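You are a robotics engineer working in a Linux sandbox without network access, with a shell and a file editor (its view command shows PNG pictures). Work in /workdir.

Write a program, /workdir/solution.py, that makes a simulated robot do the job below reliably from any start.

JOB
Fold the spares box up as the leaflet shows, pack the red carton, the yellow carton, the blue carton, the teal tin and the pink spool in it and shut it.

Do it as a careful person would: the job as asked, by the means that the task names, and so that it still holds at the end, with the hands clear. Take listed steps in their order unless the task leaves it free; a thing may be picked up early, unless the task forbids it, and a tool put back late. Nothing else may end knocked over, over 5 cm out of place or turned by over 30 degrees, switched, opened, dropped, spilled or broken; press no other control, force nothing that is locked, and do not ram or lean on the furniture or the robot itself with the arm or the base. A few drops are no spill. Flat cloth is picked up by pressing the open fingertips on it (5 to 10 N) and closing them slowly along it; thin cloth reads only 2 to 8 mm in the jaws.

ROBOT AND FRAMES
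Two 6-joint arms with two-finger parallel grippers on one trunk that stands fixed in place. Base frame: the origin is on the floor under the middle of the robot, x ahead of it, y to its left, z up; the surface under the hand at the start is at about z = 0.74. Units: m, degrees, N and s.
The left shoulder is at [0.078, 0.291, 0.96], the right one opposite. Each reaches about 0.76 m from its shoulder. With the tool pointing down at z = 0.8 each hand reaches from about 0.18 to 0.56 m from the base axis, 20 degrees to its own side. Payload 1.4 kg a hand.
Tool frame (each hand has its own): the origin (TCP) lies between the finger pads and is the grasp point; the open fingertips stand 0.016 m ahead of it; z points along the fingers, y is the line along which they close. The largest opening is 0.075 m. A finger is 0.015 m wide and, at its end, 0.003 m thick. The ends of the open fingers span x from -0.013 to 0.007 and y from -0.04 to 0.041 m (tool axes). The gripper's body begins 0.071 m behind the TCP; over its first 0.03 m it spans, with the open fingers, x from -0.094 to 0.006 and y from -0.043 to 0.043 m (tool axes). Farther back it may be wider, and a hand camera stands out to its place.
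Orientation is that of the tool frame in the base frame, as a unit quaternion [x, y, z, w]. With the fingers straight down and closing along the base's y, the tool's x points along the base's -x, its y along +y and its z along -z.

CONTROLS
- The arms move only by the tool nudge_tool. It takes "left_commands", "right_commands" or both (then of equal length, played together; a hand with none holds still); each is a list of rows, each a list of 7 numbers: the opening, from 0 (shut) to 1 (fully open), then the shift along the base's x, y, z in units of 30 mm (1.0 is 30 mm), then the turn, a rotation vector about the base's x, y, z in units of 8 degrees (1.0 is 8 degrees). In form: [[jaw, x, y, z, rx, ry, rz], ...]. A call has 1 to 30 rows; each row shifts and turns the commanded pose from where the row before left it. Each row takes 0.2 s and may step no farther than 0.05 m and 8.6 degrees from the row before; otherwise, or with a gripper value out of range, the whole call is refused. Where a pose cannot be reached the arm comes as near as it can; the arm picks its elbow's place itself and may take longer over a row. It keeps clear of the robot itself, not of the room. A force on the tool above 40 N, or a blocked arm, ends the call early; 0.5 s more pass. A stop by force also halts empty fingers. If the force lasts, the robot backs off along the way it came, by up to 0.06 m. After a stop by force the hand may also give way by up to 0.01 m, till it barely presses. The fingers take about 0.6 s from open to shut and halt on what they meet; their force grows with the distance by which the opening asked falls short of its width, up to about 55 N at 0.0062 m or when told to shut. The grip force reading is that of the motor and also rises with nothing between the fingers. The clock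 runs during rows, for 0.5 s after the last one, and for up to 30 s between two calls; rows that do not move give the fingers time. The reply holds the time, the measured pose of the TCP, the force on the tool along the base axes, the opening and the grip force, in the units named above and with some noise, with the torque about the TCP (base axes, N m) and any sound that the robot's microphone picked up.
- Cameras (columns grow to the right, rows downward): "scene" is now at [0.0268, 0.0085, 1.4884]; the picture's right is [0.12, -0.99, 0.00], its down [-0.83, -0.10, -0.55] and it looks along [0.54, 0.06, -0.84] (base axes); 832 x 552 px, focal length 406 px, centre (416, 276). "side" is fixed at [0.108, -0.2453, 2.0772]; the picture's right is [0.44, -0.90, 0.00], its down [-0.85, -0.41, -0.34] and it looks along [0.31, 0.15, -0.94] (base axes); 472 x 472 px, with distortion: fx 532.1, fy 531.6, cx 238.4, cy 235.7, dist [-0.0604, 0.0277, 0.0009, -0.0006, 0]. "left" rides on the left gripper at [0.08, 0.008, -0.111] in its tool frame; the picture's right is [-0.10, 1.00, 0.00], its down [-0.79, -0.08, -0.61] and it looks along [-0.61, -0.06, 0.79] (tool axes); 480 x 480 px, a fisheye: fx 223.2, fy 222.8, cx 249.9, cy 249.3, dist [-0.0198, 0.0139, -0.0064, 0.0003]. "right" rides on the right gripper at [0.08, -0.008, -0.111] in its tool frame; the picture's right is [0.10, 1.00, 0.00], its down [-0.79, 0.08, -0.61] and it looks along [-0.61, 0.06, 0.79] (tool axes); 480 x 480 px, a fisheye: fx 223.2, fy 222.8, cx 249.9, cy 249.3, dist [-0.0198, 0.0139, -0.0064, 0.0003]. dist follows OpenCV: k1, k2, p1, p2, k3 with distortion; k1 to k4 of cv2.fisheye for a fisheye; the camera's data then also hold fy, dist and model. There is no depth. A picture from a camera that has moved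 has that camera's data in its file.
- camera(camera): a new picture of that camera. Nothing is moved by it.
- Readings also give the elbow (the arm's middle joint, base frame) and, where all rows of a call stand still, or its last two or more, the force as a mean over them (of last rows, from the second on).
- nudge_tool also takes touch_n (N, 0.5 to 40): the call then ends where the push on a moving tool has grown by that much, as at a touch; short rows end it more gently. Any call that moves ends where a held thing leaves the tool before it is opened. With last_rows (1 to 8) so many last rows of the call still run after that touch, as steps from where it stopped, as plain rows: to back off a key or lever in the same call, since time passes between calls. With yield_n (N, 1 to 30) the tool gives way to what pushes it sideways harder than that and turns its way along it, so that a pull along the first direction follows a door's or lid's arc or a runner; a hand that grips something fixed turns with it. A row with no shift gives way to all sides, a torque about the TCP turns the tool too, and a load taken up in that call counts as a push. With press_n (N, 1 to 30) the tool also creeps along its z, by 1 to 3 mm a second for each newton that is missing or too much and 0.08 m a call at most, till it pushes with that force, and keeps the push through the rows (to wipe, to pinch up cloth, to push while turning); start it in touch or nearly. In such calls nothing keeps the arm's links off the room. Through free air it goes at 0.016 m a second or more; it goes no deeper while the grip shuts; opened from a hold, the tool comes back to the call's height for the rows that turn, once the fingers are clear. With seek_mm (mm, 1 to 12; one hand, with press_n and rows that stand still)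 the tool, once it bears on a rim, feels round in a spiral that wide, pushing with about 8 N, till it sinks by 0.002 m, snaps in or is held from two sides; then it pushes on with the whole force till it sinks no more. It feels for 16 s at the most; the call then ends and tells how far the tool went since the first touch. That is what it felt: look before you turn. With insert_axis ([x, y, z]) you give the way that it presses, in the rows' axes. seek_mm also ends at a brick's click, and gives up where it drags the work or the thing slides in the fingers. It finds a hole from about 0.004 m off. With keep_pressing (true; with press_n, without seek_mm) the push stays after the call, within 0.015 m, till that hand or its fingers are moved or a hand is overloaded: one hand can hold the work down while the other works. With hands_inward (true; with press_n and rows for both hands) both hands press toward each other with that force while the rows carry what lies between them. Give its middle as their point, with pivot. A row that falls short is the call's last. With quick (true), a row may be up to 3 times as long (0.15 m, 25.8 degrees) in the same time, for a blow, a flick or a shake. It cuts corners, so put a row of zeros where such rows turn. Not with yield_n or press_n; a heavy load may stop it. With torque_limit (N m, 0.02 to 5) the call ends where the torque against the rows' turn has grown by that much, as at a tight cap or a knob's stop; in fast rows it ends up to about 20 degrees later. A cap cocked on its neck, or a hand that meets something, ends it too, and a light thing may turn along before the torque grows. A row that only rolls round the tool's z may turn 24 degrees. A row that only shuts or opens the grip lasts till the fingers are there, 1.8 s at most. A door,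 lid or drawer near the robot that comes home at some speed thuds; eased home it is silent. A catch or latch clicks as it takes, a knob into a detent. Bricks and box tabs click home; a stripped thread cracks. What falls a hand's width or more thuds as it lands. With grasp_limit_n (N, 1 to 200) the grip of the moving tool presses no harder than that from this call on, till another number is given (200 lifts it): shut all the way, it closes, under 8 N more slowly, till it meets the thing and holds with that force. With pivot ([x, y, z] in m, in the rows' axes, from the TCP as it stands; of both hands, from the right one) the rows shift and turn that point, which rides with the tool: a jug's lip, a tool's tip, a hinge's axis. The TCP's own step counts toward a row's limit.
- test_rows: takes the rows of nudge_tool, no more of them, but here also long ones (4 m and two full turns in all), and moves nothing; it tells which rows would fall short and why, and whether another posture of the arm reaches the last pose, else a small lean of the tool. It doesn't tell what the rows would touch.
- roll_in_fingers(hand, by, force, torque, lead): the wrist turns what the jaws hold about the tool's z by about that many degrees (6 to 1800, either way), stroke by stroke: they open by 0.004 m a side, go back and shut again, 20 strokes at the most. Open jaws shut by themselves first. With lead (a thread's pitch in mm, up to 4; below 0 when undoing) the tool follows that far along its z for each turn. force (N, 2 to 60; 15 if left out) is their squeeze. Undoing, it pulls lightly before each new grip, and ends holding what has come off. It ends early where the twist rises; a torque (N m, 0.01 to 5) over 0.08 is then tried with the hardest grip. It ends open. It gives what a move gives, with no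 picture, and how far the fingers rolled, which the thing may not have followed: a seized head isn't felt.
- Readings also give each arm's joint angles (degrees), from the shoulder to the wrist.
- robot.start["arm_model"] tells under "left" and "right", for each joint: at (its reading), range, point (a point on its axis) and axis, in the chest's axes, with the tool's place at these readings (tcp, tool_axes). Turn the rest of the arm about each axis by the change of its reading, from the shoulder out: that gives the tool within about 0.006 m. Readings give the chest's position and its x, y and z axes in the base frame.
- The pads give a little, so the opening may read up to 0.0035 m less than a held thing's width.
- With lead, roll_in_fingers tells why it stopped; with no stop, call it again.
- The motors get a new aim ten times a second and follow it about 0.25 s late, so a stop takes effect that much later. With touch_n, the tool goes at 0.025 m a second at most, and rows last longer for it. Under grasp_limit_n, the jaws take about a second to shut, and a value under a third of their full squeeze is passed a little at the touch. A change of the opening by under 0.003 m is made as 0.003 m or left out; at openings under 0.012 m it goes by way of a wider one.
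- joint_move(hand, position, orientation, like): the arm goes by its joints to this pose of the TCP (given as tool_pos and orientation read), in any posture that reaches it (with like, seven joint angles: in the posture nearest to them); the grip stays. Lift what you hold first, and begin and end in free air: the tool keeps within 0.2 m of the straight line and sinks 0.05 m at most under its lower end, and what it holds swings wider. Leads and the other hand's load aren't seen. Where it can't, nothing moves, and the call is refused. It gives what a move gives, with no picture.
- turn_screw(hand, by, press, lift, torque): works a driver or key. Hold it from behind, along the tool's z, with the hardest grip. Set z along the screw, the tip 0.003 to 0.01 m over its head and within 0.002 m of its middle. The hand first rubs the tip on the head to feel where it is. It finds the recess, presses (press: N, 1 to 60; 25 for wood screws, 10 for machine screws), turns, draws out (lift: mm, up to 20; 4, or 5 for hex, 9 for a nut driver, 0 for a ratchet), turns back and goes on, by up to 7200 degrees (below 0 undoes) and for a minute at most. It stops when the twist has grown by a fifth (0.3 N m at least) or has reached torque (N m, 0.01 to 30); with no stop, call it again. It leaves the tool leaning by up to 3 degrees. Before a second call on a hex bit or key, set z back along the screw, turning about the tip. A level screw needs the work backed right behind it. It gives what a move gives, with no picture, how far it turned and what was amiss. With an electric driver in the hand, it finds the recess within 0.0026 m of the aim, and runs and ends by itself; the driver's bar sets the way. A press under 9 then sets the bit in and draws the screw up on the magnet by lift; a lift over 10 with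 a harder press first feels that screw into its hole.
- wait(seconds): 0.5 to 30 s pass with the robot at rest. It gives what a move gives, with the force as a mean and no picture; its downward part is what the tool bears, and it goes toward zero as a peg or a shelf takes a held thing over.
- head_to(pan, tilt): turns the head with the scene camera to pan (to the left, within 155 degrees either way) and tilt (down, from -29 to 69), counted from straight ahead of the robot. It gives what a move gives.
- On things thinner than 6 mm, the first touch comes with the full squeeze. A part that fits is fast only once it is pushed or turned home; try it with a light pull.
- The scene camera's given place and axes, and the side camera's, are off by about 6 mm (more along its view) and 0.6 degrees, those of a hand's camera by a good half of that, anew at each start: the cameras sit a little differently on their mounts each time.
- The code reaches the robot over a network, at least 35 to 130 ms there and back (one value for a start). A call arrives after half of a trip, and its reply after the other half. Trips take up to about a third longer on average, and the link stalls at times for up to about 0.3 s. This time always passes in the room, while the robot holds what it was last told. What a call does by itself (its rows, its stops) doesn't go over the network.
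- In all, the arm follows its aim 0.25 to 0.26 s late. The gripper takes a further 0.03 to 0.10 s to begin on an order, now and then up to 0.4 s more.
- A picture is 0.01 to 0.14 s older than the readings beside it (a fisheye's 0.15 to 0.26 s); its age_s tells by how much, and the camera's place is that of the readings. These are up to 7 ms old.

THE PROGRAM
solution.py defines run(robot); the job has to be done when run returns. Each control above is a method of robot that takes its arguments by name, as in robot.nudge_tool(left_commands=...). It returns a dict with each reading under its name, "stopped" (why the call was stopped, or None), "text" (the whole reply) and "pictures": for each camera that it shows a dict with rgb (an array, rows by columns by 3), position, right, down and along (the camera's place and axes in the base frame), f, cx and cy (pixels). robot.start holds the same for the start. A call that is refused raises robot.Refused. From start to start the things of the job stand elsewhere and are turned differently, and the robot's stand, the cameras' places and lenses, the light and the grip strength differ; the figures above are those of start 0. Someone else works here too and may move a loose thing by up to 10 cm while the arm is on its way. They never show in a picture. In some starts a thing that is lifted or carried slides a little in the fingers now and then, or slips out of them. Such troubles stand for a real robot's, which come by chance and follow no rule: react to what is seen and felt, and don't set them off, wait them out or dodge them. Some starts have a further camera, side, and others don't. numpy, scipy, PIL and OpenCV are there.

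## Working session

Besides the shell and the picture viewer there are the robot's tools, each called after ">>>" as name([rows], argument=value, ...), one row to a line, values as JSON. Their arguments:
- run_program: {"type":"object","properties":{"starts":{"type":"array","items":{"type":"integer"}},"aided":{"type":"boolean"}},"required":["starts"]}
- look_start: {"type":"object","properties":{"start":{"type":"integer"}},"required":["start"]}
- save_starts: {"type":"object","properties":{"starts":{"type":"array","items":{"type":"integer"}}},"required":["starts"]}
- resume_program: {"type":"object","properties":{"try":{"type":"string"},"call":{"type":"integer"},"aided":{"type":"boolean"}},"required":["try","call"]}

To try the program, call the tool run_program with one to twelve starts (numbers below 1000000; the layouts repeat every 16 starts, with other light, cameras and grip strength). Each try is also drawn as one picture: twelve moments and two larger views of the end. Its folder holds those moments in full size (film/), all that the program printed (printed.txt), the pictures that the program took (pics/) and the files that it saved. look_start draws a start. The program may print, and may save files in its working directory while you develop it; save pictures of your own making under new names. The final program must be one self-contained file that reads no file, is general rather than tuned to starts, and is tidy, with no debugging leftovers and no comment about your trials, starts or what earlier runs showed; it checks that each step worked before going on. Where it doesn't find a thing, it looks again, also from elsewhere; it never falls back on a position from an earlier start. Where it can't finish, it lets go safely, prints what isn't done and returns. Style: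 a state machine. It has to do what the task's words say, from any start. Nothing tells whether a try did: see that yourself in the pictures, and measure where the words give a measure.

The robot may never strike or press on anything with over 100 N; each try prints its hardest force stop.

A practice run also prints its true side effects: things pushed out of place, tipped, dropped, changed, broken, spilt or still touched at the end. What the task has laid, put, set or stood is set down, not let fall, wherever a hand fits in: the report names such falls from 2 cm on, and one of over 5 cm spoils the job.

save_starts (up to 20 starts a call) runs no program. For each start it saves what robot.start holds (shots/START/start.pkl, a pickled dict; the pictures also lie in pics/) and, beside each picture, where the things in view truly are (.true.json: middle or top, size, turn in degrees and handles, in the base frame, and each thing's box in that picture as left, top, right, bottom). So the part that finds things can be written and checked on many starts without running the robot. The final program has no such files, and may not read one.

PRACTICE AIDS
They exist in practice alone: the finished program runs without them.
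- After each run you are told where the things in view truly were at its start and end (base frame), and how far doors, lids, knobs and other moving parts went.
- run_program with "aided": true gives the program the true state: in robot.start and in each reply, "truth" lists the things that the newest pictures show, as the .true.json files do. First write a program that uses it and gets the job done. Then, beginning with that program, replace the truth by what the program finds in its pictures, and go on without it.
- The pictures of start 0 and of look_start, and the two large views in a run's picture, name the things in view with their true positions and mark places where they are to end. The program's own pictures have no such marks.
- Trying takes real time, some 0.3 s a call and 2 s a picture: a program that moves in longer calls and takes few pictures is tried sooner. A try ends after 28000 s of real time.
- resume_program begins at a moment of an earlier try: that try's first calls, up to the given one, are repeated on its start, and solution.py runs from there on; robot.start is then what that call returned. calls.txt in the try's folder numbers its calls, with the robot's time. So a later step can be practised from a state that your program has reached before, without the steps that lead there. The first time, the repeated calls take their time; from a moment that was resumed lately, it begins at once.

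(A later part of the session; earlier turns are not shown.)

>>> run_program(starts=[0,1,2,3,5,7,12,13,14,15,20,22], aided=true)

```text
start 0: the program ran to its end; ended at 1731 s after 732 calls; force stops 0; side effects: none; picture: runs/082_start0/film.png
truly, at the start (base frame, m): spares box middle [0.514, -0.141, 0.741], turned 178.0 degrees; red carton middle [0.42, 0.109, 0.751], turned -93.0 degrees; spares box inside top [0.514, -0.143, 0.743], turned 178.0 degrees; yellow carton middle [0.506, 0.129, 0.751], turned -91.0 degrees; blue carton middle [0.632, 0.176, 0.751], turned -105.0 degrees; teal tin middle [0.469, 0.219, 0.751], turned -87.0 degrees; pink spool middle [0.538, 0.212, 0.748], turned -97.0 degrees; spares box right side middle [0.388, -0.136, 0.741], turned to 0.0 degrees (shut 90.0, open 0.0); spares box right front ear middle [0.393, -0.019, 0.741], turned to -0.0 degrees (shut 90.0, open 0.0); spares box right back ear middle [0.384, -0.252, 0.741], turned to 0.0 degrees (shut 90.0, open 0.0); spares box front wall middle [0.519, -0.025, 0.741], turned to -0.0 degrees (shut 90.0, open 0.0); spares box wall top middle [0.52, 0.003, 0.741], turned to -0.0 degrees (shut 90.0, open 0.0); spares box inner wall middle [0.521, 0.03, 0.741], turned to 0.0 degrees (shut 90.0, open 0.0); spares box back wall middle [0.51, -0.257, 0.741], turned to -0.0 degrees (shut 90.0, open 0.0); spares box right lid wing middle [0.39, -0.367, 0.741], turned to 0.0 degrees (shut 90.0, open 0.0); spares box lid middle [0.506, -0.368, 0.741], turned to 0.0 degrees (shut 90.0, open 0.0)
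truly, at the end (base frame, m): spares box middle [0.445, -0.1, 0.741], turned 165.0 degrees; red carton middle [0.453, -0.072, 0.754], turned -104.0 degrees; yellow carton middle [0.397, -0.056, 0.754], turned -103.0 degrees; blue carton middle [0.512, -0.089, 0.754], turned -104.0 degrees; teal tin middle [0.394, -0.129, 0.754], turned -153.0 degrees; pink spool middle [0.468, -0.15, 0.751], turned -147.0 degrees
truly, parts that move: spares box right side turns from 90 (shut) to 0 (open) degrees: 0 at the start, 0 to 161.3 on the way, 89.7 at the end; spares box right front ear turns from 90 (shut) to 0 (open) degrees: -0 at the start, -78.9 to 157.5 on the way, 89.6 at the end; spares box right back ear turns from 90 (shut) to 0 (open) degrees: 0 at the start, -74.8 to 161 on the way, 89.5 at the end; spares box front wall turns from 90 (shut) to 0 (open) degrees: -0 at the start, -1.4 to 90.6 on the way, 89.4 at the end; spares box wall top turns from 90 (shut) to 0 (open) degrees: -0 at the start, -0.4 to 97.8 on the way, 86.9 at the end; spares box inner wall turns from 90 (shut) to 0 (open) degrees: 0 at the start, 0 to 111 on the way, 92.2 at the end; spares box back wall turns from 90 (shut) to 0 (open) degrees: -0 at the start, -0.6 to 90.5 on the way, 89.1 at the end; spares box right lid wing turns from 90 (shut) to 0 (open) degrees: 0 at the start, -0.2 to 157.7 on the way, 87.9 at the end
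Trouble while packing the spares: the red carton has been moved
Trouble while packing the spares: the red carton has been moved
Trouble while packing the spares: the red carton has been moved
Trouble while packing the spares: the teal tin has been moved
The box is folded, packed and shut.

start 1: the program ran to its end; ended at 1677 s after 698 calls; force stops 0; side effects: none; picture: runs/082_start1/film.png
truly, at the start (base frame, m): spares box middle [0.468, -0.151, 0.741], turned -179.0 degrees; red carton middle [0.32, 0.16, 0.751], turned -66.0 degrees; spares box inside top [0.468, -0.152, 0.743], turned -179.0 degrees; yellow carton middle [0.444, 0.179, 0.751], turned -77.0 degrees; blue carton middle [0.558, 0.137, 0.751], turned -65.0 degrees; teal tin middle [0.356, 0.261, 0.751], turned -65.0 degrees; pink spool middle [0.491, 0.278, 0.748], turned -62.0 degrees; spares box right front ear middle [0.339, -0.036, 0.741], turned to -0.0 degrees (shut 90.0, open 0.0); spares box right side middle [0.342, -0.153, 0.741], turned to 0.0 degrees (shut 90.0, open 0.0); spares box front wall middle [0.465, -0.035, 0.741], turned to -0.0 degrees (shut 90.0, open 0.0); spares box wall top middle [0.465, -0.007, 0.741], turned to -0.0 degrees (shut 90.0, open 0.0); spares box inner wall middle [0.464, 0.021, 0.741], turned to 0.0 degrees (shut 90.0, open 0.0); spares box right back ear middle [0.344, -0.269, 0.741], turned to 0.0 degrees (shut 90.0, open 0.0); spares box back wall middle [0.47, -0.267, 0.741], turned to -0.0 degrees (shut 90.0, open 0.0); spares box left front ear middle [0.591, -0.031, 0.741], turned to -0.0 degrees (shut 90.0, open 0.0); spares box left side middle [0.594, -0.148, 0.741], turned to 0.0 degrees (shut 90.0, open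 0.0)
truly, at the end (base frame, m): spares box middle [0.379, -0.083, 0.741], turned -179.0 degrees; red carton middle [0.384, -0.051, 0.754], turned -91.0 degrees; spares box inside top [0.379, -0.085, 0.743], turned -179.0 degrees; yellow carton middle [0.322, -0.053, 0.754], turned -89.0 degrees; blue carton middle [0.438, -0.05, 0.754], turned -88.0 degrees; teal tin middle [0.339, -0.127, 0.754], turned -123.0 degrees; pink spool middle [0.416, -0.126, 0.751], turned -123.0 degrees; spares box right back ear middle [0.307, -0.173, 0.766], turned to 89.6 degrees (shut 90.0, open 0.0)
truly, parts that move: spares box right front ear turns from 90 (shut) to 0 (open) degrees: -0 at the start, -78.9 to 155.4 on the way, 89.6 at the end; spares box right side turns from 90 (shut) to 0 (open) degrees: 0 at the start, 0 to 161.9 on the way, 89.4 at the end; spares box front wall turns from 90 (shut) to 0 (open) degrees: -0 at the start, -0.9 to 90.7 on the way, 89.4 at the end; spares box wall top turns from 90 (shut) to 0 (open) degrees: -0 at the start, -0.4 to 97.7 on the way, 86.6 at the end; spares box inner wall turns from 90 (shut) to 0 (open) degrees: 0 at the start, 0 to 109.7 on the way, 92.6 at the end; spares box right back ear turns from 90 (shut) to 0 (open) degrees: 0 at the start, -78.9 to 158.2 on the way, 89.6 at the end; spares box back wall turns from 90 (shut) to 0 (open) degrees: -0 at the start, -0.9 to 90.5 on the way, 89.7 at the end; spares box left front ear turns from 90 (shut) to 0 (open) degrees: -0 at the start, -58 to 154.5 on the way, 89.6 at the end
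Trouble while packing the spares: stopped in row 10 (left hand): the held thing left the tool; the commanded pose is now the measured one
The box is folded, packed and shut.

start 2: the program ran to its end; ended at 1829 s after 763 calls; force stops 0; side effects: none; picture: runs/082_start2/film.png
truly, at the start (base frame, m): spares box middle [0.495, -0.096, 0.741], turned -175.0 degrees; red carton middle [0.392, 0.19, 0.751], turned -72.0 degrees; spares box inside top [0.495, -0.098, 0.743], turned -175.0 degrees; yellow carton middle [0.468, 0.182, 0.751], turned -104.0 degrees; blue carton middle [0.556, 0.165, 0.751], turned -125.0 degrees; teal tin middle [0.44, 0.273, 0.751], turned -89.0 degrees; pink spool middle [0.574, 0.274, 0.748], turned -110.0 degrees; spares box right front ear middle [0.359, 0.01, 0.741], turned to -0.0 degrees (shut 90.0, open 0.0); spares box right side middle [0.369, -0.107, 0.741], turned to 0.0 degrees (shut 90.0, open 0.0); spares box right back ear middle [0.379, -0.222, 0.741], turned to 0.0 degrees (shut 90.0, open 0.0); spares box front wall middle [0.485, 0.02, 0.741], turned to -0.0 degrees (shut 90.0, open 0.0); spares box wall top middle [0.482, 0.048, 0.741], turned to -0.0 degrees (shut 90.0, open 0.0); spares box inner wall middle [0.48, 0.075, 0.741], turned to 0.0 degrees (shut 90.0, open 0.0); spares box back wall middle [0.505, -0.212, 0.741], turned to -0.0 degrees (shut 90.0, open 0.0); spares box right lid wing middle [0.399, -0.336, 0.741], turned to 0.0 degrees (shut 90.0, open 0.0); spares box left front ear middle [0.61, 0.032, 0.741], turned to -0.0 degrees (shut 90.0, open 0.0)
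truly, at the end (base frame, m): spares box middle [0.397, -0.087, 0.741], turned -162.0 degrees; red carton middle [0.392, -0.057, 0.754], turned -72.0 degrees; spares box inside top [0.397, -0.089, 0.743], turned -162.0 degrees; yellow carton middle [0.331, -0.079, 0.754], turned 109.0 degrees; blue carton middle [0.441, -0.036, 0.754], turned 108.0 degrees; teal tin middle [0.37, -0.141, 0.754], turned -119.0 degrees; pink spool middle [0.442, -0.114, 0.751], turned -146.0 degrees; spares box right back ear middle [0.354, -0.194, 0.766], turned to 89.5 degrees (shut 90.0, open 0.0)
truly, parts that move: spares box right front ear turns from 90 (shut) to 0 (open) degrees: -0 at the start, -78.9 to 156.6 on the way, 89.6 at the end; spares box right side turns from 90 (shut) to 0 (open) degrees: 0 at the start, 0 to 161.4 on the way, 89.5 at the end; spares box right back ear turns from 90 (shut) to 0 (open) degrees: 0 at the start, -76 to 159.9 on the way, 89.5 at the end; spares box front wall turns from 90 (shut) to 0 (open) degrees: -0 at the start, -2.7 to 90.6 on the way, 89.4 at the end; spares box wall top turns from 90 (shut) to 0 (open) degrees: -0 at the start, -0.3 to 97.7 on the way, 87.2 at the end; spares box inner wall turns from 90 (shut) to 0 (open) degrees: 0 at the start, -0.2 to 111 on the way, 91.9 at the end; spares box back wall turns from 90 (shut) to 0 (open) degrees: -0 at the start, -1.1 to 90.5 on the way, 88.5 at the end; spares box right lid wing turns from 90 (shut) to 0 (open) degrees: 0 at the start, 0 to 157.2 on the way, 87.9 at the end
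Trouble while packing the spares: the red carton has been moved
The box is folded, packed and shut.

start 3: the program ran to its end; ended at 2101 s after 890 calls; force stops 0; side effects: none; picture: runs/082_start3/film.png
truly, at the start (base frame, m): spares box middle [0.398, -0.147, 0.741], turned 167.0 degrees; red carton middle [0.271, 0.109, 0.751], turned -90.0 degrees; spares box inside top [0.398, -0.149, 0.743], turned 167.0 degrees; yellow carton middle [0.364, 0.141, 0.751], turned -80.0 degrees; blue carton middle [0.513, 0.09, 0.751], turned -108.0 degrees; teal tin middle [0.359, 0.225, 0.751], turned -117.0 degrees; pink spool middle [0.44, 0.189, 0.748], turned -122.0 degrees; spares box right side middle [0.275, -0.118, 0.741], turned to 0.0 degrees (shut 90.0, open 0.0); spares box inner wall middle [0.438, 0.019, 0.741], turned to 0.0 degrees (shut 90.0, open 0.0); spares box right front ear middle [0.303, -0.004, 0.741], turned to -0.0 degrees (shut 90.0, open 0.0); spares box wall top middle [0.432, -0.007, 0.741], turned to -0.0 degrees (shut 90.0, open 0.0); spares box right back ear middle [0.249, -0.231, 0.741], turned to 0.0 degrees (shut 90.0, open 0.0); spares box front wall middle [0.425, -0.034, 0.741], turned to -0.0 degrees (shut 90.0, open 0.0); spares box back wall middle [0.371, -0.26, 0.741], turned to -0.0 degrees (shut 90.0, open 0.0); spares box right lid wing middle [0.231, -0.345, 0.741], turned to 0.0 degrees (shut 90.0, open 0.0); spares box left front ear middle [0.548, -0.062, 0.741], turned to -0.0 degrees (shut 90.0, open 0.0)
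truly, at the end (base frame, m): spares box middle [0.394, -0.157, 0.741], turned 172.0 degrees; red carton middle [0.225, 0.132, 0.751], turned -95.0 degrees; spares box inside top [0.394, -0.158, 0.743], turned 172.0 degrees; yellow carton middle [0.364, 0.141, 0.751], turned -80.0 degrees; blue carton middle [0.513, 0.09, 0.751], turned -108.0 degrees; teal tin middle [0.359, 0.225, 0.751], turned -117.0 degrees; pink spool middle [0.44, 0.189, 0.748], turned -122.0 degrees; spares box lid flap middle [0.353, -0.437, 0.863], turned to 74.4 degrees (shut 90.0, open 0.0); spares box right lid wing middle [0.267, -0.347, 0.819], turned to 86.9 degrees (shut 90.0, open 0.0); spares box lid middle [0.363, -0.367, 0.801], turned to 10.0 degrees (shut 90.0, open 0.0); spares box left lid wing middle [0.462, -0.375, 0.819], turned to 84.7 degrees (shut 90.0, open 0.0); spares box right back ear middle [0.308, -0.235, 0.766], turned to 86.0 degrees (shut 90.0, open 0.0); spares box back wall middle [0.378, -0.27, 0.75], turned to 19.5 degrees (shut 90.0, open 0.0); spares box left back ear middle [0.455, -0.258, 0.766], turned to 82.1 degrees (shut 90.0, open 0.0)
truly, parts that move: spares box right side turns from 90 (shut) to 0 (open) degrees: 0 at the start, 0 to 161.3 on the way, 90.2 at the end; spares box inner wall turns from 90 (shut) to 0 (open) degrees: 0 at the start, 0 to 99.5 on the way, 88.5 at the end; spares box right front ear turns from 90 (shut) to 0 (open) degrees: -0 at the start, -78.9 to 155.2 on the way, 89.6 at the end; spares box wall top turns from 90 (shut) to 0 (open) degrees: -0 at the start, -0.2 to 97.8 on the way, 90.6 at the end; spares box right back ear turns from 90 (shut) to 0 (open) degrees: 0 at the start, -78.9 to 161.1 on the way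, 86 at the end; spares box front wall turns from 90 (shut) to 0 (open) degrees: -0 at the start, -4.9 to 90.7 on the way, 89.4 at the end; spares box back wall turns from 90 (shut) to 0 (open) degrees: -0 at the start, -1.2 to 41.2 on the way, 19.5 at the end; spares box right lid wing turns from 90 (shut) to 0 (open) degrees: 0 at the start, -0.2 to 157.6 on the way, 86.9 at the end
Trouble while packing the spares: the red carton has been moved
Trouble while packing the spares: the red carton has been moved
Trouble while packing the spares: the red carton has been moved
Trouble while packing the spares: the red carton has been moved
Trouble while packing the spares: the red carton has been moved
Trouble while packing the spares: the red carton has been moved
Trouble while packing the spares: the red carton has been moved
Trouble while packing the spares: the red carton has been moved
Trouble while packing the spares: the red carton has been moved
Trouble while packing the spares: the red carton has been moved
Trouble while packing the spares: the red carton has been moved
Trouble while packing the spares: the red carton has been moved
Trouble while packing the spares: the red carton has been moved
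Trouble while packing the spares: the red carton has been moved
Trouble while packing the spares: the red carton has been moved
Trouble while packing the spares: the red carton has been moved
Trouble while packing the spares: the red carton has been moved
Trouble while packing the spares: the red carton has been moved
Trouble while packing the spares: the red carton has been moved
Trouble while packing the spares: the red carton has been moved
Trouble while packing the spares: the red carton has been moved
Trouble while packing the spares: the red carton has been moved
Trouble while packing the spares: the red carton has been moved
Trouble while packing the spares: the red carton has been moved
Trouble while packing the spares: the red carton has been moved
Trouble while packing the spares: the red carton has been moved
Not done: packing the spares, shutting the lid

start 5: the program ran to its end; ended at 1869 s after 778 calls; force stops 0; side effects: none; picture: runs/082_start5/film.png
truly, at the start (base frame, m): spares box middle [0.452, -0.274, 0.741], turned 175.0 degrees; red carton middle [0.325, 0.064, 0.751], turned -63.0 degrees; spares box inside top [0.452, -0.276, 0.743], turned 175.0 degrees; yellow carton middle [0.418, 0.035, 0.751], turned -88.0 degrees; blue carton middle [0.536, 0.047, 0.751], turned -92.0 degrees; teal tin middle [0.414, 0.126, 0.751], turned -110.0 degrees; pink spool middle [0.499, 0.175, 0.748], turned -85.0 degrees; spares box right front ear middle [0.337, -0.146, 0.741], turned to -0.0 degrees (shut 90.0, open 0.0); spares box right side middle [0.326, -0.263, 0.741], turned to 0.0 degrees (shut 90.0, open 0.0); spares box front wall middle [0.462, -0.158, 0.741], turned to -0.0 degrees (shut 90.0, open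 0.0); spares box wall top middle [0.465, -0.131, 0.741], turned to -0.0 degrees (shut 90.0, open 0.0); spares box inner wall middle [0.467, -0.103, 0.741], turned to -0.0 degrees (shut 90.0, open 0.0); spares box right back ear middle [0.316, -0.379, 0.741], turned to 0.0 degrees (shut 90.0, open 0.0); spares box back wall middle [0.442, -0.39, 0.741], turned to -0.0 degrees (shut 90.0, open 0.0); spares box left front ear middle [0.588, -0.168, 0.741], turned to -0.0 degrees (shut 90.0, open 0.0); spares box left side middle [0.578, -0.285, 0.741], turned to 0.0 degrees (shut 90.0, open 0.0)
truly, at the end (base frame, m): spares box middle [0.365, -0.121, 0.741], turned -169.0 degrees; red carton middle [0.364, -0.09, 0.754], turned -79.0 degrees; spares box inside top [0.366, -0.123, 0.743], turned -169.0 degrees; yellow carton middle [0.304, -0.099, 0.754], turned -79.0 degrees; blue carton middle [0.42, -0.077, 0.754], turned -80.0 degrees; teal tin middle [0.334, -0.169, 0.754], turned -128.0 degrees; pink spool middle [0.412, -0.157, 0.751], turned -118.0 degrees; spares box right back ear middle [0.31, -0.222, 0.766], turned to 89.6 degrees (shut 90.0, open 0.0); spares box back wall middle [0.383, -0.211, 0.766], turned to 89.6 degrees (shut 90.0, open 0.0)
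truly, parts that move: spares box right front ear turns from 90 (shut) to 0 (open) degrees: -0 at the start, -78.9 to 150.4 on the way, 89.6 at the end; spares box right side turns from 90 (shut) to 0 (open) degrees: 0 at the start, 0 to 161.6 on the way, 89.4 at the end; spares box front wall turns from 90 (shut) to 0 (open) degrees: -0 at the start, -3.1 to 90.6 on the way, 89.4 at the end; spares box wall top turns from 90 (shut) to 0 (open) degrees: -0 at the start, -0.2 to 97.6 on the way, 88.3 at the end; spares box inner wall turns from 90 (shut) to 0 (open) degrees: -0 at the start, -0 to 111 on the way, 90.9 at the end; spares box right back ear turns from 90 (shut) to 0 (open) degrees: 0 at the start, -78.9 to 160.8 on the way, 89.6 at the end; spares box back wall turns from 90 (shut) to 0 (open) degrees: -0 at the start, -2.6 to 90.5 on the way, 89.6 at the end; spares box left front ear turns from 90 (shut) to 0 (open) degrees: -0 at the start, -78 to 137.3 on the way, 89.6 at the end
The box is folded, packed and shut.

start 7: the program ran to its end; ended at 1908 s after 777 calls; force stops 0; side effects: none; picture: runs/082_start7/film.png
truly, at the start (base frame, m): spares box middle [0.334, -0.203, 0.741], turned 167.0 degrees; red carton middle [0.244, 0.022, 0.751], turned -124.0 degrees; spares box inside top [0.333, -0.204, 0.743], turned 167.0 degrees; yellow carton middle [0.354, 0.028, 0.751], turned -74.0 degrees; blue carton middle [0.465, 0.059, 0.751], turned -90.0 degrees; teal tin middle [0.328, 0.123, 0.751], turned -79.0 degrees; pink spool middle [0.402, 0.114, 0.748], turned -91.0 degrees; spares box front wall middle [0.359, -0.089, 0.741], turned to -0.0 degrees (shut 90.0, open 0.0); spares box left side middle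 [0.457, -0.23, 0.741], turned to 0.0 degrees (shut 90.0, open 0.0); spares box wall top middle [0.366, -0.062, 0.741], turned to -0.0 degrees (shut 90.0, open 0.0); spares box right side middle [0.211, -0.175, 0.741], turned to 0.0 degrees (shut 90.0, open 0.0); spares box back wall middle [0.308, -0.316, 0.741], turned to -0.0 degrees (shut 90.0, open 0.0); spares box inner wall middle [0.372, -0.035, 0.741], turned to -0.0 degrees (shut 90.0, open 0.0); spares box left front ear middle [0.483, -0.116, 0.741], turned to -0.0 degrees (shut 90.0, open 0.0); spares box right front ear middle [0.237, -0.06, 0.741], turned to -0.0 degrees (shut 90.0, open 0.0); spares box left back ear middle [0.431, -0.343, 0.741], turned to 0.0 degrees (shut 90.0, open 0.0)
truly, at the end (base frame, m): spares box middle [0.395, -0.079, 0.741], turned 171.0 degrees; red carton middle [0.404, -0.049, 0.754], turned -99.0 degrees; spares box inside top [0.395, -0.08, 0.743], turned 171.0 degrees; yellow carton middle [0.343, -0.038, 0.754], turned -99.0 degrees; blue carton middle [0.461, -0.056, 0.754], turned -100.0 degrees; teal tin middle [0.349, -0.115, 0.754], turned -124.0 degrees; pink spool middle [0.426, -0.127, 0.751], turned -133.0 degrees
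truly, parts that move: spares box front wall turns from 90 (shut) to 0 (open) degrees: -0 at the start, -3 to 90.6 on the way, 89.4 at the end; spares box left side turns from 90 (shut) to 0 (open) degrees: 0 at the start, 0 to 160.9 on the way, 89.1 at the end; spares box wall top turns from 90 (shut) to 0 (open) degrees: -0 at the start, -0.3 to 97.8 on the way, 84.9 at the end; spares box right side turns from 90 (shut) to 0 (open) degrees: 0 at the start, 0 to 160.8 on the way, 89.9 at the end; spares box back wall turns from 90 (shut) to 0 (open) degrees: -0 at the start, -0.4 to 90.5 on the way, 90 at the end; spares box inner wall turns from 90 (shut) to 0 (open) degrees: -0 at the start, -0 to 108.8 on the way, 94.2 at the end; spares box left front ear turns from 90 (shut) to 0 (open) degrees: -0 at the start, -77.4 to 154 on the way, 89.6 at the end; spares box right front ear turns from 90 (shut) to 0 (open) degrees: -0 at the start, -77.7 to 154.1 on the way, 89.6 at the end
Trouble while packing the spares: the blue carton has been moved
The box is folded, packed and shut.

start 12: the program ran to its end; ended at 2252 s after 923 calls; force stops 0; side effects: none; picture: runs/082_start12/film.png
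truly, at the start (base frame, m): spares box middle [0.499, -0.279, 0.741], turned 164.0 degrees; red carton middle [0.364, -0.008, 0.751], turned -109.0 degrees; spares box inside top [0.499, -0.28, 0.743], turned 164.0 degrees; yellow carton middle [0.509, 0.046, 0.751], turned -110.0 degrees; blue carton middle [0.609, -0.011, 0.751], turned -81.0 degrees; teal tin middle [0.421, 0.096, 0.751], turned -119.0 degrees; pink spool middle [0.546, 0.124, 0.748], turned -99.0 degrees; spares box right side middle [0.378, -0.245, 0.741], turned to 0.0 degrees (shut 90.0, open 0.0); spares box right front ear middle [0.409, -0.131, 0.741], turned to -0.0 degrees (shut 90.0, open 0.0); spares box right back ear middle [0.347, -0.356, 0.741], turned to 0.0 degrees (shut 90.0, open 0.0); spares box front wall middle [0.53, -0.167, 0.741], turned to -0.0 degrees (shut 90.0, open 0.0); spares box wall top middle [0.538, -0.14, 0.741], turned to -0.0 degrees (shut 90.0, open 0.0); spares box inner wall middle [0.545, -0.113, 0.741], turned to 0.0 degrees (shut 90.0, open 0.0); spares box back wall middle [0.468, -0.391, 0.741], turned to -0.0 degrees (shut 90.0, open 0.0); spares box right lid wing middle [0.325, -0.469, 0.741], turned to 0.0 degrees (shut 90.0, open 0.0); spares box left side middle [0.621, -0.313, 0.741], turned to 0.0 degrees (shut 90.0, open 0.0)
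truly, at the end (base frame, m): spares box middle [0.408, -0.182, 0.741], turned -171.0 degrees; red carton middle [0.358, -0.007, 0.751], turned -118.0 degrees; spares box inside top [0.408, -0.183, 0.743], turned -171.0 degrees; yellow carton middle [0.509, 0.046, 0.751], turned -110.0 degrees; blue carton middle [0.609, -0.011, 0.751], turned -81.0 degrees; teal tin middle [0.421, 0.096, 0.751], turned -119.0 degrees; pink spool middle [0.546, 0.124, 0.748], turned -99.0 degrees; spares box right lid wing middle [0.342, -0.399, 0.822], turned to 86.9 degrees (shut 90.0, open 0.0); spares box lid flap middle [0.45, -0.46, 0.867], turned to 74.4 degrees (shut 90.0, open 0.0); spares box lid middle [0.44, -0.391, 0.804], turned to 7.2 degrees (shut 90.0, open 0.0); spares box right back ear middle [0.348, -0.282, 0.766], turned to 85.7 degrees (shut 90.0, open 0.0); spares box left lid wing middle [0.536, -0.37, 0.822], turned to 85.1 degrees (shut 90.0, open 0.0); spares box back wall middle [0.425, -0.295, 0.751], turned to 22.8 degrees (shut 90.0, open 0.0); spares box right side middle [0.308, -0.197, 0.766], turned to 90.0 degrees (shut 90.0, open 0.0)
truly, parts that move: spares box right side turns from 90 (shut) to 0 (open) degrees: 0 at the start, 0 to 161.5 on the way, 90 at the end; spares box right front ear turns from 90 (shut) to 0 (open) degrees: -0 at the start, -78.9 to 153 on the way, 89.6 at the end; spares box right back ear turns from 90 (shut) to 0 (open) degrees: 0 at the start, -78.9 to 159.9 on the way, 85.7 at the end; spares box front wall turns from 90 (shut) to 0 (open) degrees: -0 at the start, -4.2 to 90.5 on the way, 89.4 at the end; spares box wall top turns from 90 (shut) to 0 (open) degrees: -0 at the start, -0.2 to 98 on the way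, 89.5 at the end; spares box inner wall turns from 90 (shut) to 0 (open) degrees: 0 at the start, 0 to 110.4 on the way, 89.7 at the end; spares box back wall turns from 90 (shut) to 0 (open) degrees: -0 at the start, -0.5 to 40.7 on the way, 22.8 at the end; spares box right lid wing turns from 90 (shut) to 0 (open) degrees: 0 at the start, -0.4 to 157.6 on the way, 86.9 at the end
Trouble while packing the spares: the red carton has been moved
Trouble while packing the spares: the red carton has been moved
Trouble while packing the spares: the red carton has been moved
Trouble while packing the spares: the red carton has been moved
Trouble while packing the spares: the red carton has been moved
Trouble while packing the spares: the red carton has been moved
Trouble while packing the spares: the red carton has been moved
Trouble while packing the spares: the red carton has been moved
Trouble while packing the spares: the red carton has been moved
Trouble while packing the spares: the red carton has been moved
Trouble while packing the spares: the red carton has been moved
Trouble while packing the spares: the red carton has been moved
Trouble while packing the spares: the red carton has been moved
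Trouble while packing the spares: the red carton has been moved
Trouble while packing the spares: the red carton has been moved
Trouble while packing the spares: the red carton has been moved
Trouble while packing the spares: the red carton has been moved
Trouble while packing the spares: the red carton has been moved
Trouble while packing the spares: the red carton has been moved
Trouble while packing the spares: the red carton has been moved
Trouble while packing the spares: the red carton has been moved
Trouble while packing the spares: the red carton has been moved
Trouble while packing the spares: the red carton has been moved
Trouble while packing the spares: the red carton has been moved
Trouble while packing the spares: the red carton has been moved
Trouble while packing the spares: the red carton has been moved
Not done: packing the spares, shutting the lid

start 13: the program ran to its end; ended at 2139 s after 872 calls; force stops 0; side effects: none; picture: runs/082_start13/film.png
truly, at the start (base frame, m): spares box middle [0.452, -0.198, 0.741], turned 168.0 degrees; red carton middle [0.317, 0.13, 0.751], turned -77.0 degrees; spares box inside top [0.451, -0.2, 0.743], turned 168.0 degrees; yellow carton middle [0.456, 0.123, 0.751], turned -89.0 degrees; blue carton middle [0.563, 0.09, 0.751], turned -109.0 degrees; teal tin middle [0.412, 0.198, 0.751], turned -73.0 degrees; pink spool middle [0.49, 0.212, 0.748], turned -100.0 degrees; spares box right front ear middle [0.353, -0.057, 0.741], turned to -0.0 degrees (shut 90.0, open 0.0); spares box right side middle [0.328, -0.172, 0.741], turned to 0.0 degrees (shut 90.0, open 0.0); spares box front wall middle [0.476, -0.084, 0.741], turned to -0.0 degrees (shut 90.0, open 0.0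); spares box wall top middle [0.482, -0.057, 0.741], turned to -0.0 degrees (shut 90.0, open 0.0); spares box right back ear middle [0.305, -0.285, 0.741], turned to 0.0 degrees (shut 90.0, open 0.0); spares box inner wall middle [0.487, -0.03, 0.741], turned to 0.0 degrees (shut 90.0, open 0.0); spares box back wall middle [0.428, -0.312, 0.741], turned to -0.0 degrees (shut 90.0, open 0.0); spares box left front ear middle [0.599, -0.109, 0.741], turned to -0.0 degrees (shut 90.0, open 0.0); spares box left side middle [0.575, -0.224, 0.741], turned to 0.0 degrees (shut 90.0, open 0.0)
truly, at the end (base frame, m): spares box middle [0.386, 0.061, 0.741], turned -176.0 degrees; red carton middle [0.385, 0.081, 0.754], turned -85.0 degrees; spares box inside top [0.386, 0.059, 0.743], turned -176.0 degrees; yellow carton middle [0.323, 0.077, 0.754], turned -86.0 degrees; blue carton middle [0.446, 0.081, 0.754], turned 96.0 degrees; teal tin middle [0.345, -0.001, 0.754], turned -125.0 degrees; pink spool middle [0.426, 0.008, 0.751], turned -150.0 degrees; spares box wall top middle [0.38, 0.149, 0.791], turned to 80.6 degrees (shut 90.0, open 0.0); spares box right front ear middle [0.308, 0.145, 0.766], turned to 89.6 degrees (shut 90.0, open 0.0); spares box front wall middle [0.38, 0.153, 0.766], turned to 89.5 degrees (shut 90.0, open 0.0); spares box inner wall middle [0.38, 0.145, 0.768], turned to 98.4 degrees (shut 90.0, open 0.0); spares box left front ear middle [0.453, 0.154, 0.767], turned to 89.6 degrees (shut 90.0, open 0.0); spares box right side middle [0.285, 0.055, 0.766], turned to 90.2 degrees (shut 90.0, open 0.0)
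truly, parts that move: spares box right front ear turns from 90 (shut) to 0 (open) degrees: -0 at the start, -78.9 to 155.2 on the way, 89.6 at the end; spares box right side turns from 90 (shut) to 0 (open) degrees: 0 at the start, 0 to 161.3 on the way, 90.2 at the end; spares box front wall turns from 90 (shut) to 0 (open) degrees: -0 at the start, -1.8 to 90.6 on the way, 89.5 at the end; spares box wall top turns from 90 (shut) to 0 (open) degrees: -0 at the start, -0.3 to 97.1 on the way, 80.6 at the end; spares box right back ear turns from 90 (shut) to 0 (open) degrees: 0 at the start, -78.9 to 162 on the way, 87.9 at the end; spares box inner wall turns from 90 (shut) to 0 (open) degrees: 0 at the start, 0 to 110.4 on the way, 98.4 at the end; spares box back wall turns from 90 (shut) to 0 (open) degrees: -0 at the start, -0.4 to 90.7 on the way, 59.9 at the end; spares box left front ear turns from 90 (shut) to 0 (open) degrees: -0 at the start, -44.8 to 151.3 on the way, 89.6 at the end
Trouble while raising the lid: the right hand hasn't closed on the card
Trouble while raising the lid: the right hand hasn't closed on the card
Trouble while folding the flap: the right hand hasn't closed on the card
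Trouble while shutting the lid: the box doesn't look as it should
Trouble while shutting the lid: the box doesn't look as it should
Trouble while shutting the lid: the wings don't go into the box
Trouble while shutting the lid: the wings don't go into the box
Trouble while shutting the lid: the wings don't go into the box
Trouble while shutting the lid: the wings don't go into the box
Trouble while shutting the lid: the wings don't go into the box
Trouble while shutting the lid: the wings don't go into the box
Not done: shutting the lid

start 14: the program ran to its end; ended at 1527 s after 631 calls; force stops 0; side effects: none; picture: runs/082_start14/film.png
truly, at the start (base frame, m): spares box middle [0.348, -0.234, 0.741], turned 179.0 degrees; red carton middle [0.229, 0.063, 0.751], turned -99.0 degrees; spares box inside top [0.348, -0.235, 0.743], turned 179.0 degrees; yellow carton middle [0.339, 0.069, 0.751], turned -97.0 degrees; blue carton middle [0.427, 0.086, 0.751], turned -105.0 degrees; teal tin middle [0.272, 0.161, 0.751], turned -117.0 degrees; pink spool middle [0.36, 0.175, 0.748], turned -87.0 degrees; spares box right front ear middle [0.225, -0.113, 0.741], turned to -0.0 degrees (shut 90.0, open 0.0); spares box inner wall middle [0.353, -0.062, 0.741], turned to 0.0 degrees (shut 90.0, open 0.0); spares box wall top middle [0.352, -0.09, 0.741], turned to -0.0 degrees (shut 90.0, open 0.0); spares box front wall middle [0.351, -0.117, 0.741], turned to -0.0 degrees (shut 90.0, open 0.0); spares box right side middle [0.222, -0.23, 0.741], turned to 0.0 degrees (shut 90.0, open 0.0); spares box left front ear middle [0.477, -0.119, 0.741], turned to -0.0 degrees (shut 90.0, open 0.0); spares box right back ear middle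 [0.219, -0.346, 0.741], turned to 0.0 degrees (shut 90.0, open 0.0); spares box left side middle [0.474, -0.237, 0.741], turned to 0.0 degrees (shut 90.0, open 0.0); spares box back wall middle [0.345, -0.35, 0.741], turned to -0.0 degrees (shut 90.0, open 0.0)
truly, at the end (base frame, m): spares box middle [0.414, -0.086, 0.742], turned 178.0 degrees; red carton middle [0.229, 0.063, 0.751], turned -99.0 degrees; spares box inside top [0.414, -0.088, 0.743], turned 178.0 degrees; yellow carton middle [0.339, 0.09, 0.751], turned -92.0 degrees; blue carton middle [0.426, 0.094, 0.751], turned -100.0 degrees; teal tin middle [0.272, 0.161, 0.751], turned -117.0 degrees; pink spool middle [0.36, 0.175, 0.748], turned -87.0 degrees; spares box lid flap middle [0.4, -0.42, 0.742], turned to 0.4 degrees (shut 90.0, open 0.0); spares box right lid wing middle [0.289, -0.312, 0.742], turned to 0.4 degrees (shut 90.0, open 0.0); spares box lid middle [0.405, -0.313, 0.741], turned to 0.0 degrees (shut 90.0, open 0.0); spares box left lid wing middle [0.521, -0.321, 0.742], turned to 0.7 degrees (shut 90.0, open 0.0)
truly, parts that move: spares box right front ear turns from 90 (shut) to 0 (open) degrees: -0 at the start, -78.9 to 153.7 on the way, 83.2 at the end; spares box inner wall turns from 90 (shut) to 0 (open) degrees: 0 at the start, 0 to 127.5 on the way, 71.8 at the end; spares box wall top turns from 90 (shut) to 0 (open) degrees: -0 at the start, -0.3 to 60.4 on the way, 32.4 at the end; spares box front wall turns from 90 (shut) to 0 (open) degrees: -0 at the start, -4.7 to 90.8 on the way, 15.9 at the end; spares box right side turns from 90 (shut) to 0 (open) degrees: 0 at the start, 0 to 161.3 on the way, 88.5 at the end; spares box left front ear turns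 from 90 (shut) to 0 (open) degrees: -0 at the start, -77.6 to 144 on the way, 79.6 at the end; spares box right back ear turns from 90 (shut) to 0 (open) degrees: 0 at the start, -78.9 to 159.6 on the way, 84.8 at the end; spares box left side turns from 90 (shut) to 0 (open) degrees: 0 at the start, 0 to 160.9 on the way, 87.8 at the end
Trouble while rolling the inner wall over: the box doesn't look as it should
Trouble while rolling the inner wall over: the box doesn't look as it should
Trouble while rolling the inner wall over: the box has been moved
Not done: rolling the inner wall over, locking the tabs, raising the lid, folding the wings, folding the flap, packing the spares, shutting the lid

start 15: the program ran to its end; ended at 1677 s after 696 calls; force stops 0; side effects: none; picture: runs/082_start15/film.png
truly, at the start (base frame, m): spares box middle [0.413, -0.247, 0.741], turned 170.0 degrees; red carton middle [0.326, 0.074, 0.751], turned -84.0 degrees; spares box inside top [0.413, -0.249, 0.743], turned 170.0 degrees; yellow carton middle [0.417, 0.09, 0.751], turned -68.0 degrees; blue carton middle [0.488, 0.055, 0.751], turned -92.0 degrees; teal tin middle [0.322, 0.175, 0.751], turned -80.0 degrees; pink spool middle [0.418, 0.175, 0.748], turned -83.0 degrees; spares box right side middle [0.289, -0.224, 0.741], turned to 0.0 degrees (shut 90.0, open 0.0); spares box right front ear middle [0.31, -0.109, 0.741], turned to -0.0 degrees (shut 90.0, open 0.0); spares box front wall middle [0.434, -0.133, 0.741], turned to -0.0 degrees (shut 90.0, open 0.0); spares box right back ear middle [0.268, -0.338, 0.741], turned to 0.0 degrees (shut 90.0, open 0.0); spares box wall top middle [0.439, -0.105, 0.741], turned to -0.0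 degrees (shut 90.0, open 0.0); spares box back wall middle [0.392, -0.361, 0.741], turned to -0.0 degrees (shut 90.0, open 0.0); spares box inner wall middle [0.444, -0.078, 0.741], turned to 0.0 degrees (shut 90.0, open 0.0); spares box left side middle [0.537, -0.27, 0.741], turned to 0.0 degrees (shut 90.0, open 0.0); spares box left front ear middle [0.558, -0.154, 0.741], turned to -0.0 degrees (shut 90.0, open 0.0)
truly, at the end (base frame, m): spares box middle [0.41, -0.115, 0.741], turned 172.0 degrees; red carton middle [0.416, -0.081, 0.754], turned -97.0 degrees; yellow carton middle [0.357, -0.077, 0.754], turned -98.0 degrees; blue carton middle [0.472, -0.093, 0.754], turned -98.0 degrees; teal tin middle [0.361, -0.152, 0.754], turned -121.0 degrees; pink spool middle [0.437, -0.164, 0.751], turned -123.0 degrees; spares box right back ear middle [0.325, -0.193, 0.766], turned to 89.6 degrees (shut 90.0, open 0.0); spares box back wall middle [0.398, -0.206, 0.766], turned to 89.8 degrees (shut 90.0, open 0.0)
truly, parts that move: spares box right side turns from 90 (shut) to 0 (open) degrees: 0 at the start, 0 to 161.1 on the way, 90.3 at the end; spares box right front ear turns from 90 (shut) to 0 (open) degrees: -0 at the start, -78.9 to 156.2 on the way, 89.6 at the end; spares box front wall turns from 90 (shut) to 0 (open) degrees: -0 at the start, -3.2 to 90.6 on the way, 89.4 at the end; spares box right back ear turns from 90 (shut) to 0 (open) degrees: 0 at the start, -78.9 to 160.3 on the way, 89.6 at the end; spares box wall top turns from 90 (shut) to 0 (open) degrees: -0 at the start, -0.4 to 97.5 on the way, 87.9 at the end; spares box back wall turns from 90 (shut) to 0 (open) degrees: -0 at the start, -0.8 to 90.5 on the way, 89.8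 at the end; spares box inner wall turns from 90 (shut) to 0 (open) degrees: 0 at the start, 0 to 110.1 on the way, 91.2 at the end; spares box left side turns from 90 (shut) to 0 (open) degrees: 0 at the start, 0 to 158.5 on the way, 89.1 at the end
The box is folded, packed and shut.

start 20: the program ran to its end; ended at 1690 s after 685 calls; force stops 0; side effects: none; picture: runs/082_start20/film.png
truly, at the start (base frame, m): spares box middle [0.488, -0.106, 0.741], turned -176.0 degrees; red carton middle [0.311, 0.168, 0.751], turned -63.0 degrees; spares box inside top [0.488, -0.107, 0.743], turned -176.0 degrees; yellow carton middle [0.435, 0.168, 0.751], turned -76.0 degrees; blue carton middle [0.579, 0.209, 0.751], turned -82.0 degrees; teal tin middle [0.385, 0.277, 0.751], turned -98.0 degrees; pink spool middle [0.478, 0.255, 0.748], turned -82.0 degrees; spares box right side middle [0.362, -0.113, 0.741], turned to 0.0 degrees (shut 90.0, open 0.0); spares box right front ear middle [0.355, 0.004, 0.741], turned to -0.0 degrees (shut 90.0, open 0.0); spares box right back ear middle [0.37, -0.229, 0.741], turned to 0.0 degrees (shut 90.0, open 0.0); spares box front wall middle [0.481, 0.01, 0.741], turned to -0.0 degrees (shut 90.0, open 0.0); spares box wall top middle [0.479, 0.038, 0.741], turned to -0.0 degrees (shut 90.0, open 0.0); spares box inner wall middle [0.478, 0.066, 0.741], turned to 0.0 degrees (shut 90.0, open 0.0); spares box back wall middle [0.495, -0.222, 0.741], turned to -0.0 degrees (shut 90.0, open 0.0); spares box right lid wing middle [0.387, -0.343, 0.741], turned to 0.0 degrees (shut 90.0, open 0.0); spares box left side middle [0.614, -0.098, 0.741], turned to 0.0 degrees (shut 90.0, open 0.0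)
truly, at the end (base frame, m): spares box middle [0.372, -0.091, 0.741], turned -172.0 degrees; red carton middle [0.373, -0.06, 0.754], turned -83.0 degrees; yellow carton middle [0.309, -0.064, 0.754], turned -83.0 degrees; blue carton middle [0.428, -0.05, 0.754], turned -83.0 degrees; teal tin middle [0.334, -0.134, 0.754], turned -161.0 degrees; pink spool middle [0.412, -0.127, 0.751], turned -125.0 degrees; spares box right back ear middle [0.31, -0.189, 0.766], turned to 89.5 degrees (shut 90.0, open 0.0)
truly, parts that move: spares box right side turns from 90 (shut) to 0 (open) degrees: 0 at the start, 0 to 161.4 on the way, 89.5 at the end; spares box right front ear turns from 90 (shut) to 0 (open) degrees: -0 at the start, -78.9 to 155.5 on the way, 89.6 at the end; spares box right back ear turns from 90 (shut) to 0 (open) degrees: 0 at the start, -74.3 to 159.8 on the way, 89.5 at the end; spares box front wall turns from 90 (shut) to 0 (open) degrees: -0 at the start, -1.3 to 90.5 on the way, 89.4 at the end; spares box wall top turns from 90 (shut) to 0 (open) degrees: -0 at the start, -0.4 to 97.7 on the way, 88.4 at the end; spares box inner wall turns from 90 (shut) to 0 (open) degrees: 0 at the start, 0 to 110.1 on the way, 90.7 at the end; spares box back wall turns from 90 (shut) to 0 (open) degrees: -0 at the start, -0.4 to 90.5 on the way, 89.3 at the end; spares box right lid wing turns from 90 (shut) to 0 (open) degrees: 0 at the start, -0.5 to 157.8 on the way, 87.9 at the end
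The box is folded, packed and shut.

start 22: the program ran to its end; ended at 1671 s after 699 calls; force stops 0; side effects: none; picture: runs/082_start22/film.png
truly, at the start (base frame, m): spares box middle [0.45, -0.1, 0.741], turned 170.0 degrees; red carton middle [0.325, 0.161, 0.751], turned -89.0 degrees; spares box inside top [0.45, -0.102, 0.743], turned 170.0 degrees; yellow carton middle [0.414, 0.178, 0.751], turned -103.0 degrees; blue carton middle [0.528, 0.202, 0.751], turned -96.0 degrees; teal tin middle [0.364, 0.268, 0.751], turned -100.0 degrees; pink spool middle [0.458, 0.274, 0.748], turned -93.0 degrees; spares box right side middle [0.326, -0.078, 0.741], turned to 0.0 degrees (shut 90.0, open 0.0); spares box right front ear middle [0.347, 0.037, 0.741], turned to -0.0 degrees (shut 90.0, open 0.0); spares box right back ear middle [0.306, -0.192, 0.741], turned to 0.0 degrees (shut 90.0, open 0.0); spares box front wall middle [0.471, 0.014, 0.741], turned to -0.0 degrees (shut 90.0, open 0.0); spares box back wall middle [0.43, -0.215, 0.741], turned to -0.0 degrees (shut 90.0, open 0.0); spares box wall top middle [0.476, 0.041, 0.741], turned to -0.0 degrees (shut 90.0, open 0.0); spares box inner wall middle [0.481, 0.068, 0.741], turned to 0.0 degrees (shut 90.0, open 0.0); spares box right lid wing middle [0.296, -0.307, 0.741], turned to 0.0 degrees (shut 90.0, open 0.0); spares box left side middle [0.575, -0.123, 0.741], turned to 0.0 degrees (shut 90.0, open 0.0)
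truly, at the end (base frame, m): spares box middle [0.391, -0.075, 0.741], turned -170.0 degrees; red carton middle [0.391, -0.043, 0.754], turned -83.0 degrees; spares box inside top [0.391, -0.076, 0.743], turned -170.0 degrees; yellow carton middle [0.33, -0.053, 0.754], turned 99.0 degrees; blue carton middle [0.446, -0.03, 0.754], turned -80.0 degrees; teal tin middle [0.358, -0.123, 0.754], turned -155.0 degrees; pink spool middle [0.436, -0.109, 0.751], turned -155.0 degrees
truly, parts that move: spares box right side turns from 90 (shut) to 0 (open) degrees: 0 at the start, 0 to 161 on the way, 89.4 at the end; spares box right front ear turns from 90 (shut) to 0 (open) degrees: -0 at the start, -78.5 to 156 on the way, 89.6 at the end; spares box right back ear turns from 90 (shut) to 0 (open) degrees: 0 at the start, -78.4 to 161.4 on the way, 89.6 at the end; spares box front wall turns from 90 (shut) to 0 (open) degrees: -0 at the start, -1.2 to 90.6 on the way, 89.4 at the end; spares box back wall turns from 90 (shut) to 0 (open) degrees: -0 at the start, -0.6 to 90.5 on the way, 89.9 at the end; spares box wall top turns from 90 (shut) to 0 (open) degrees: -0 at the start, -0.5 to 97.4 on the way, 86.9 at the end; spares box inner wall turns from 90 (shut) to 0 (open) degrees: 0 at the start, 0 to 110.9 on the way, 92.3 at the end; spares box right lid wing turns from 90 (shut) to 0 (open) degrees: 0 at the start, 0 to 157.9 on the way, 88.1 at the end
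Trouble while packing the spares: the blue carton has been moved
The box is folded, packed and shut.
```

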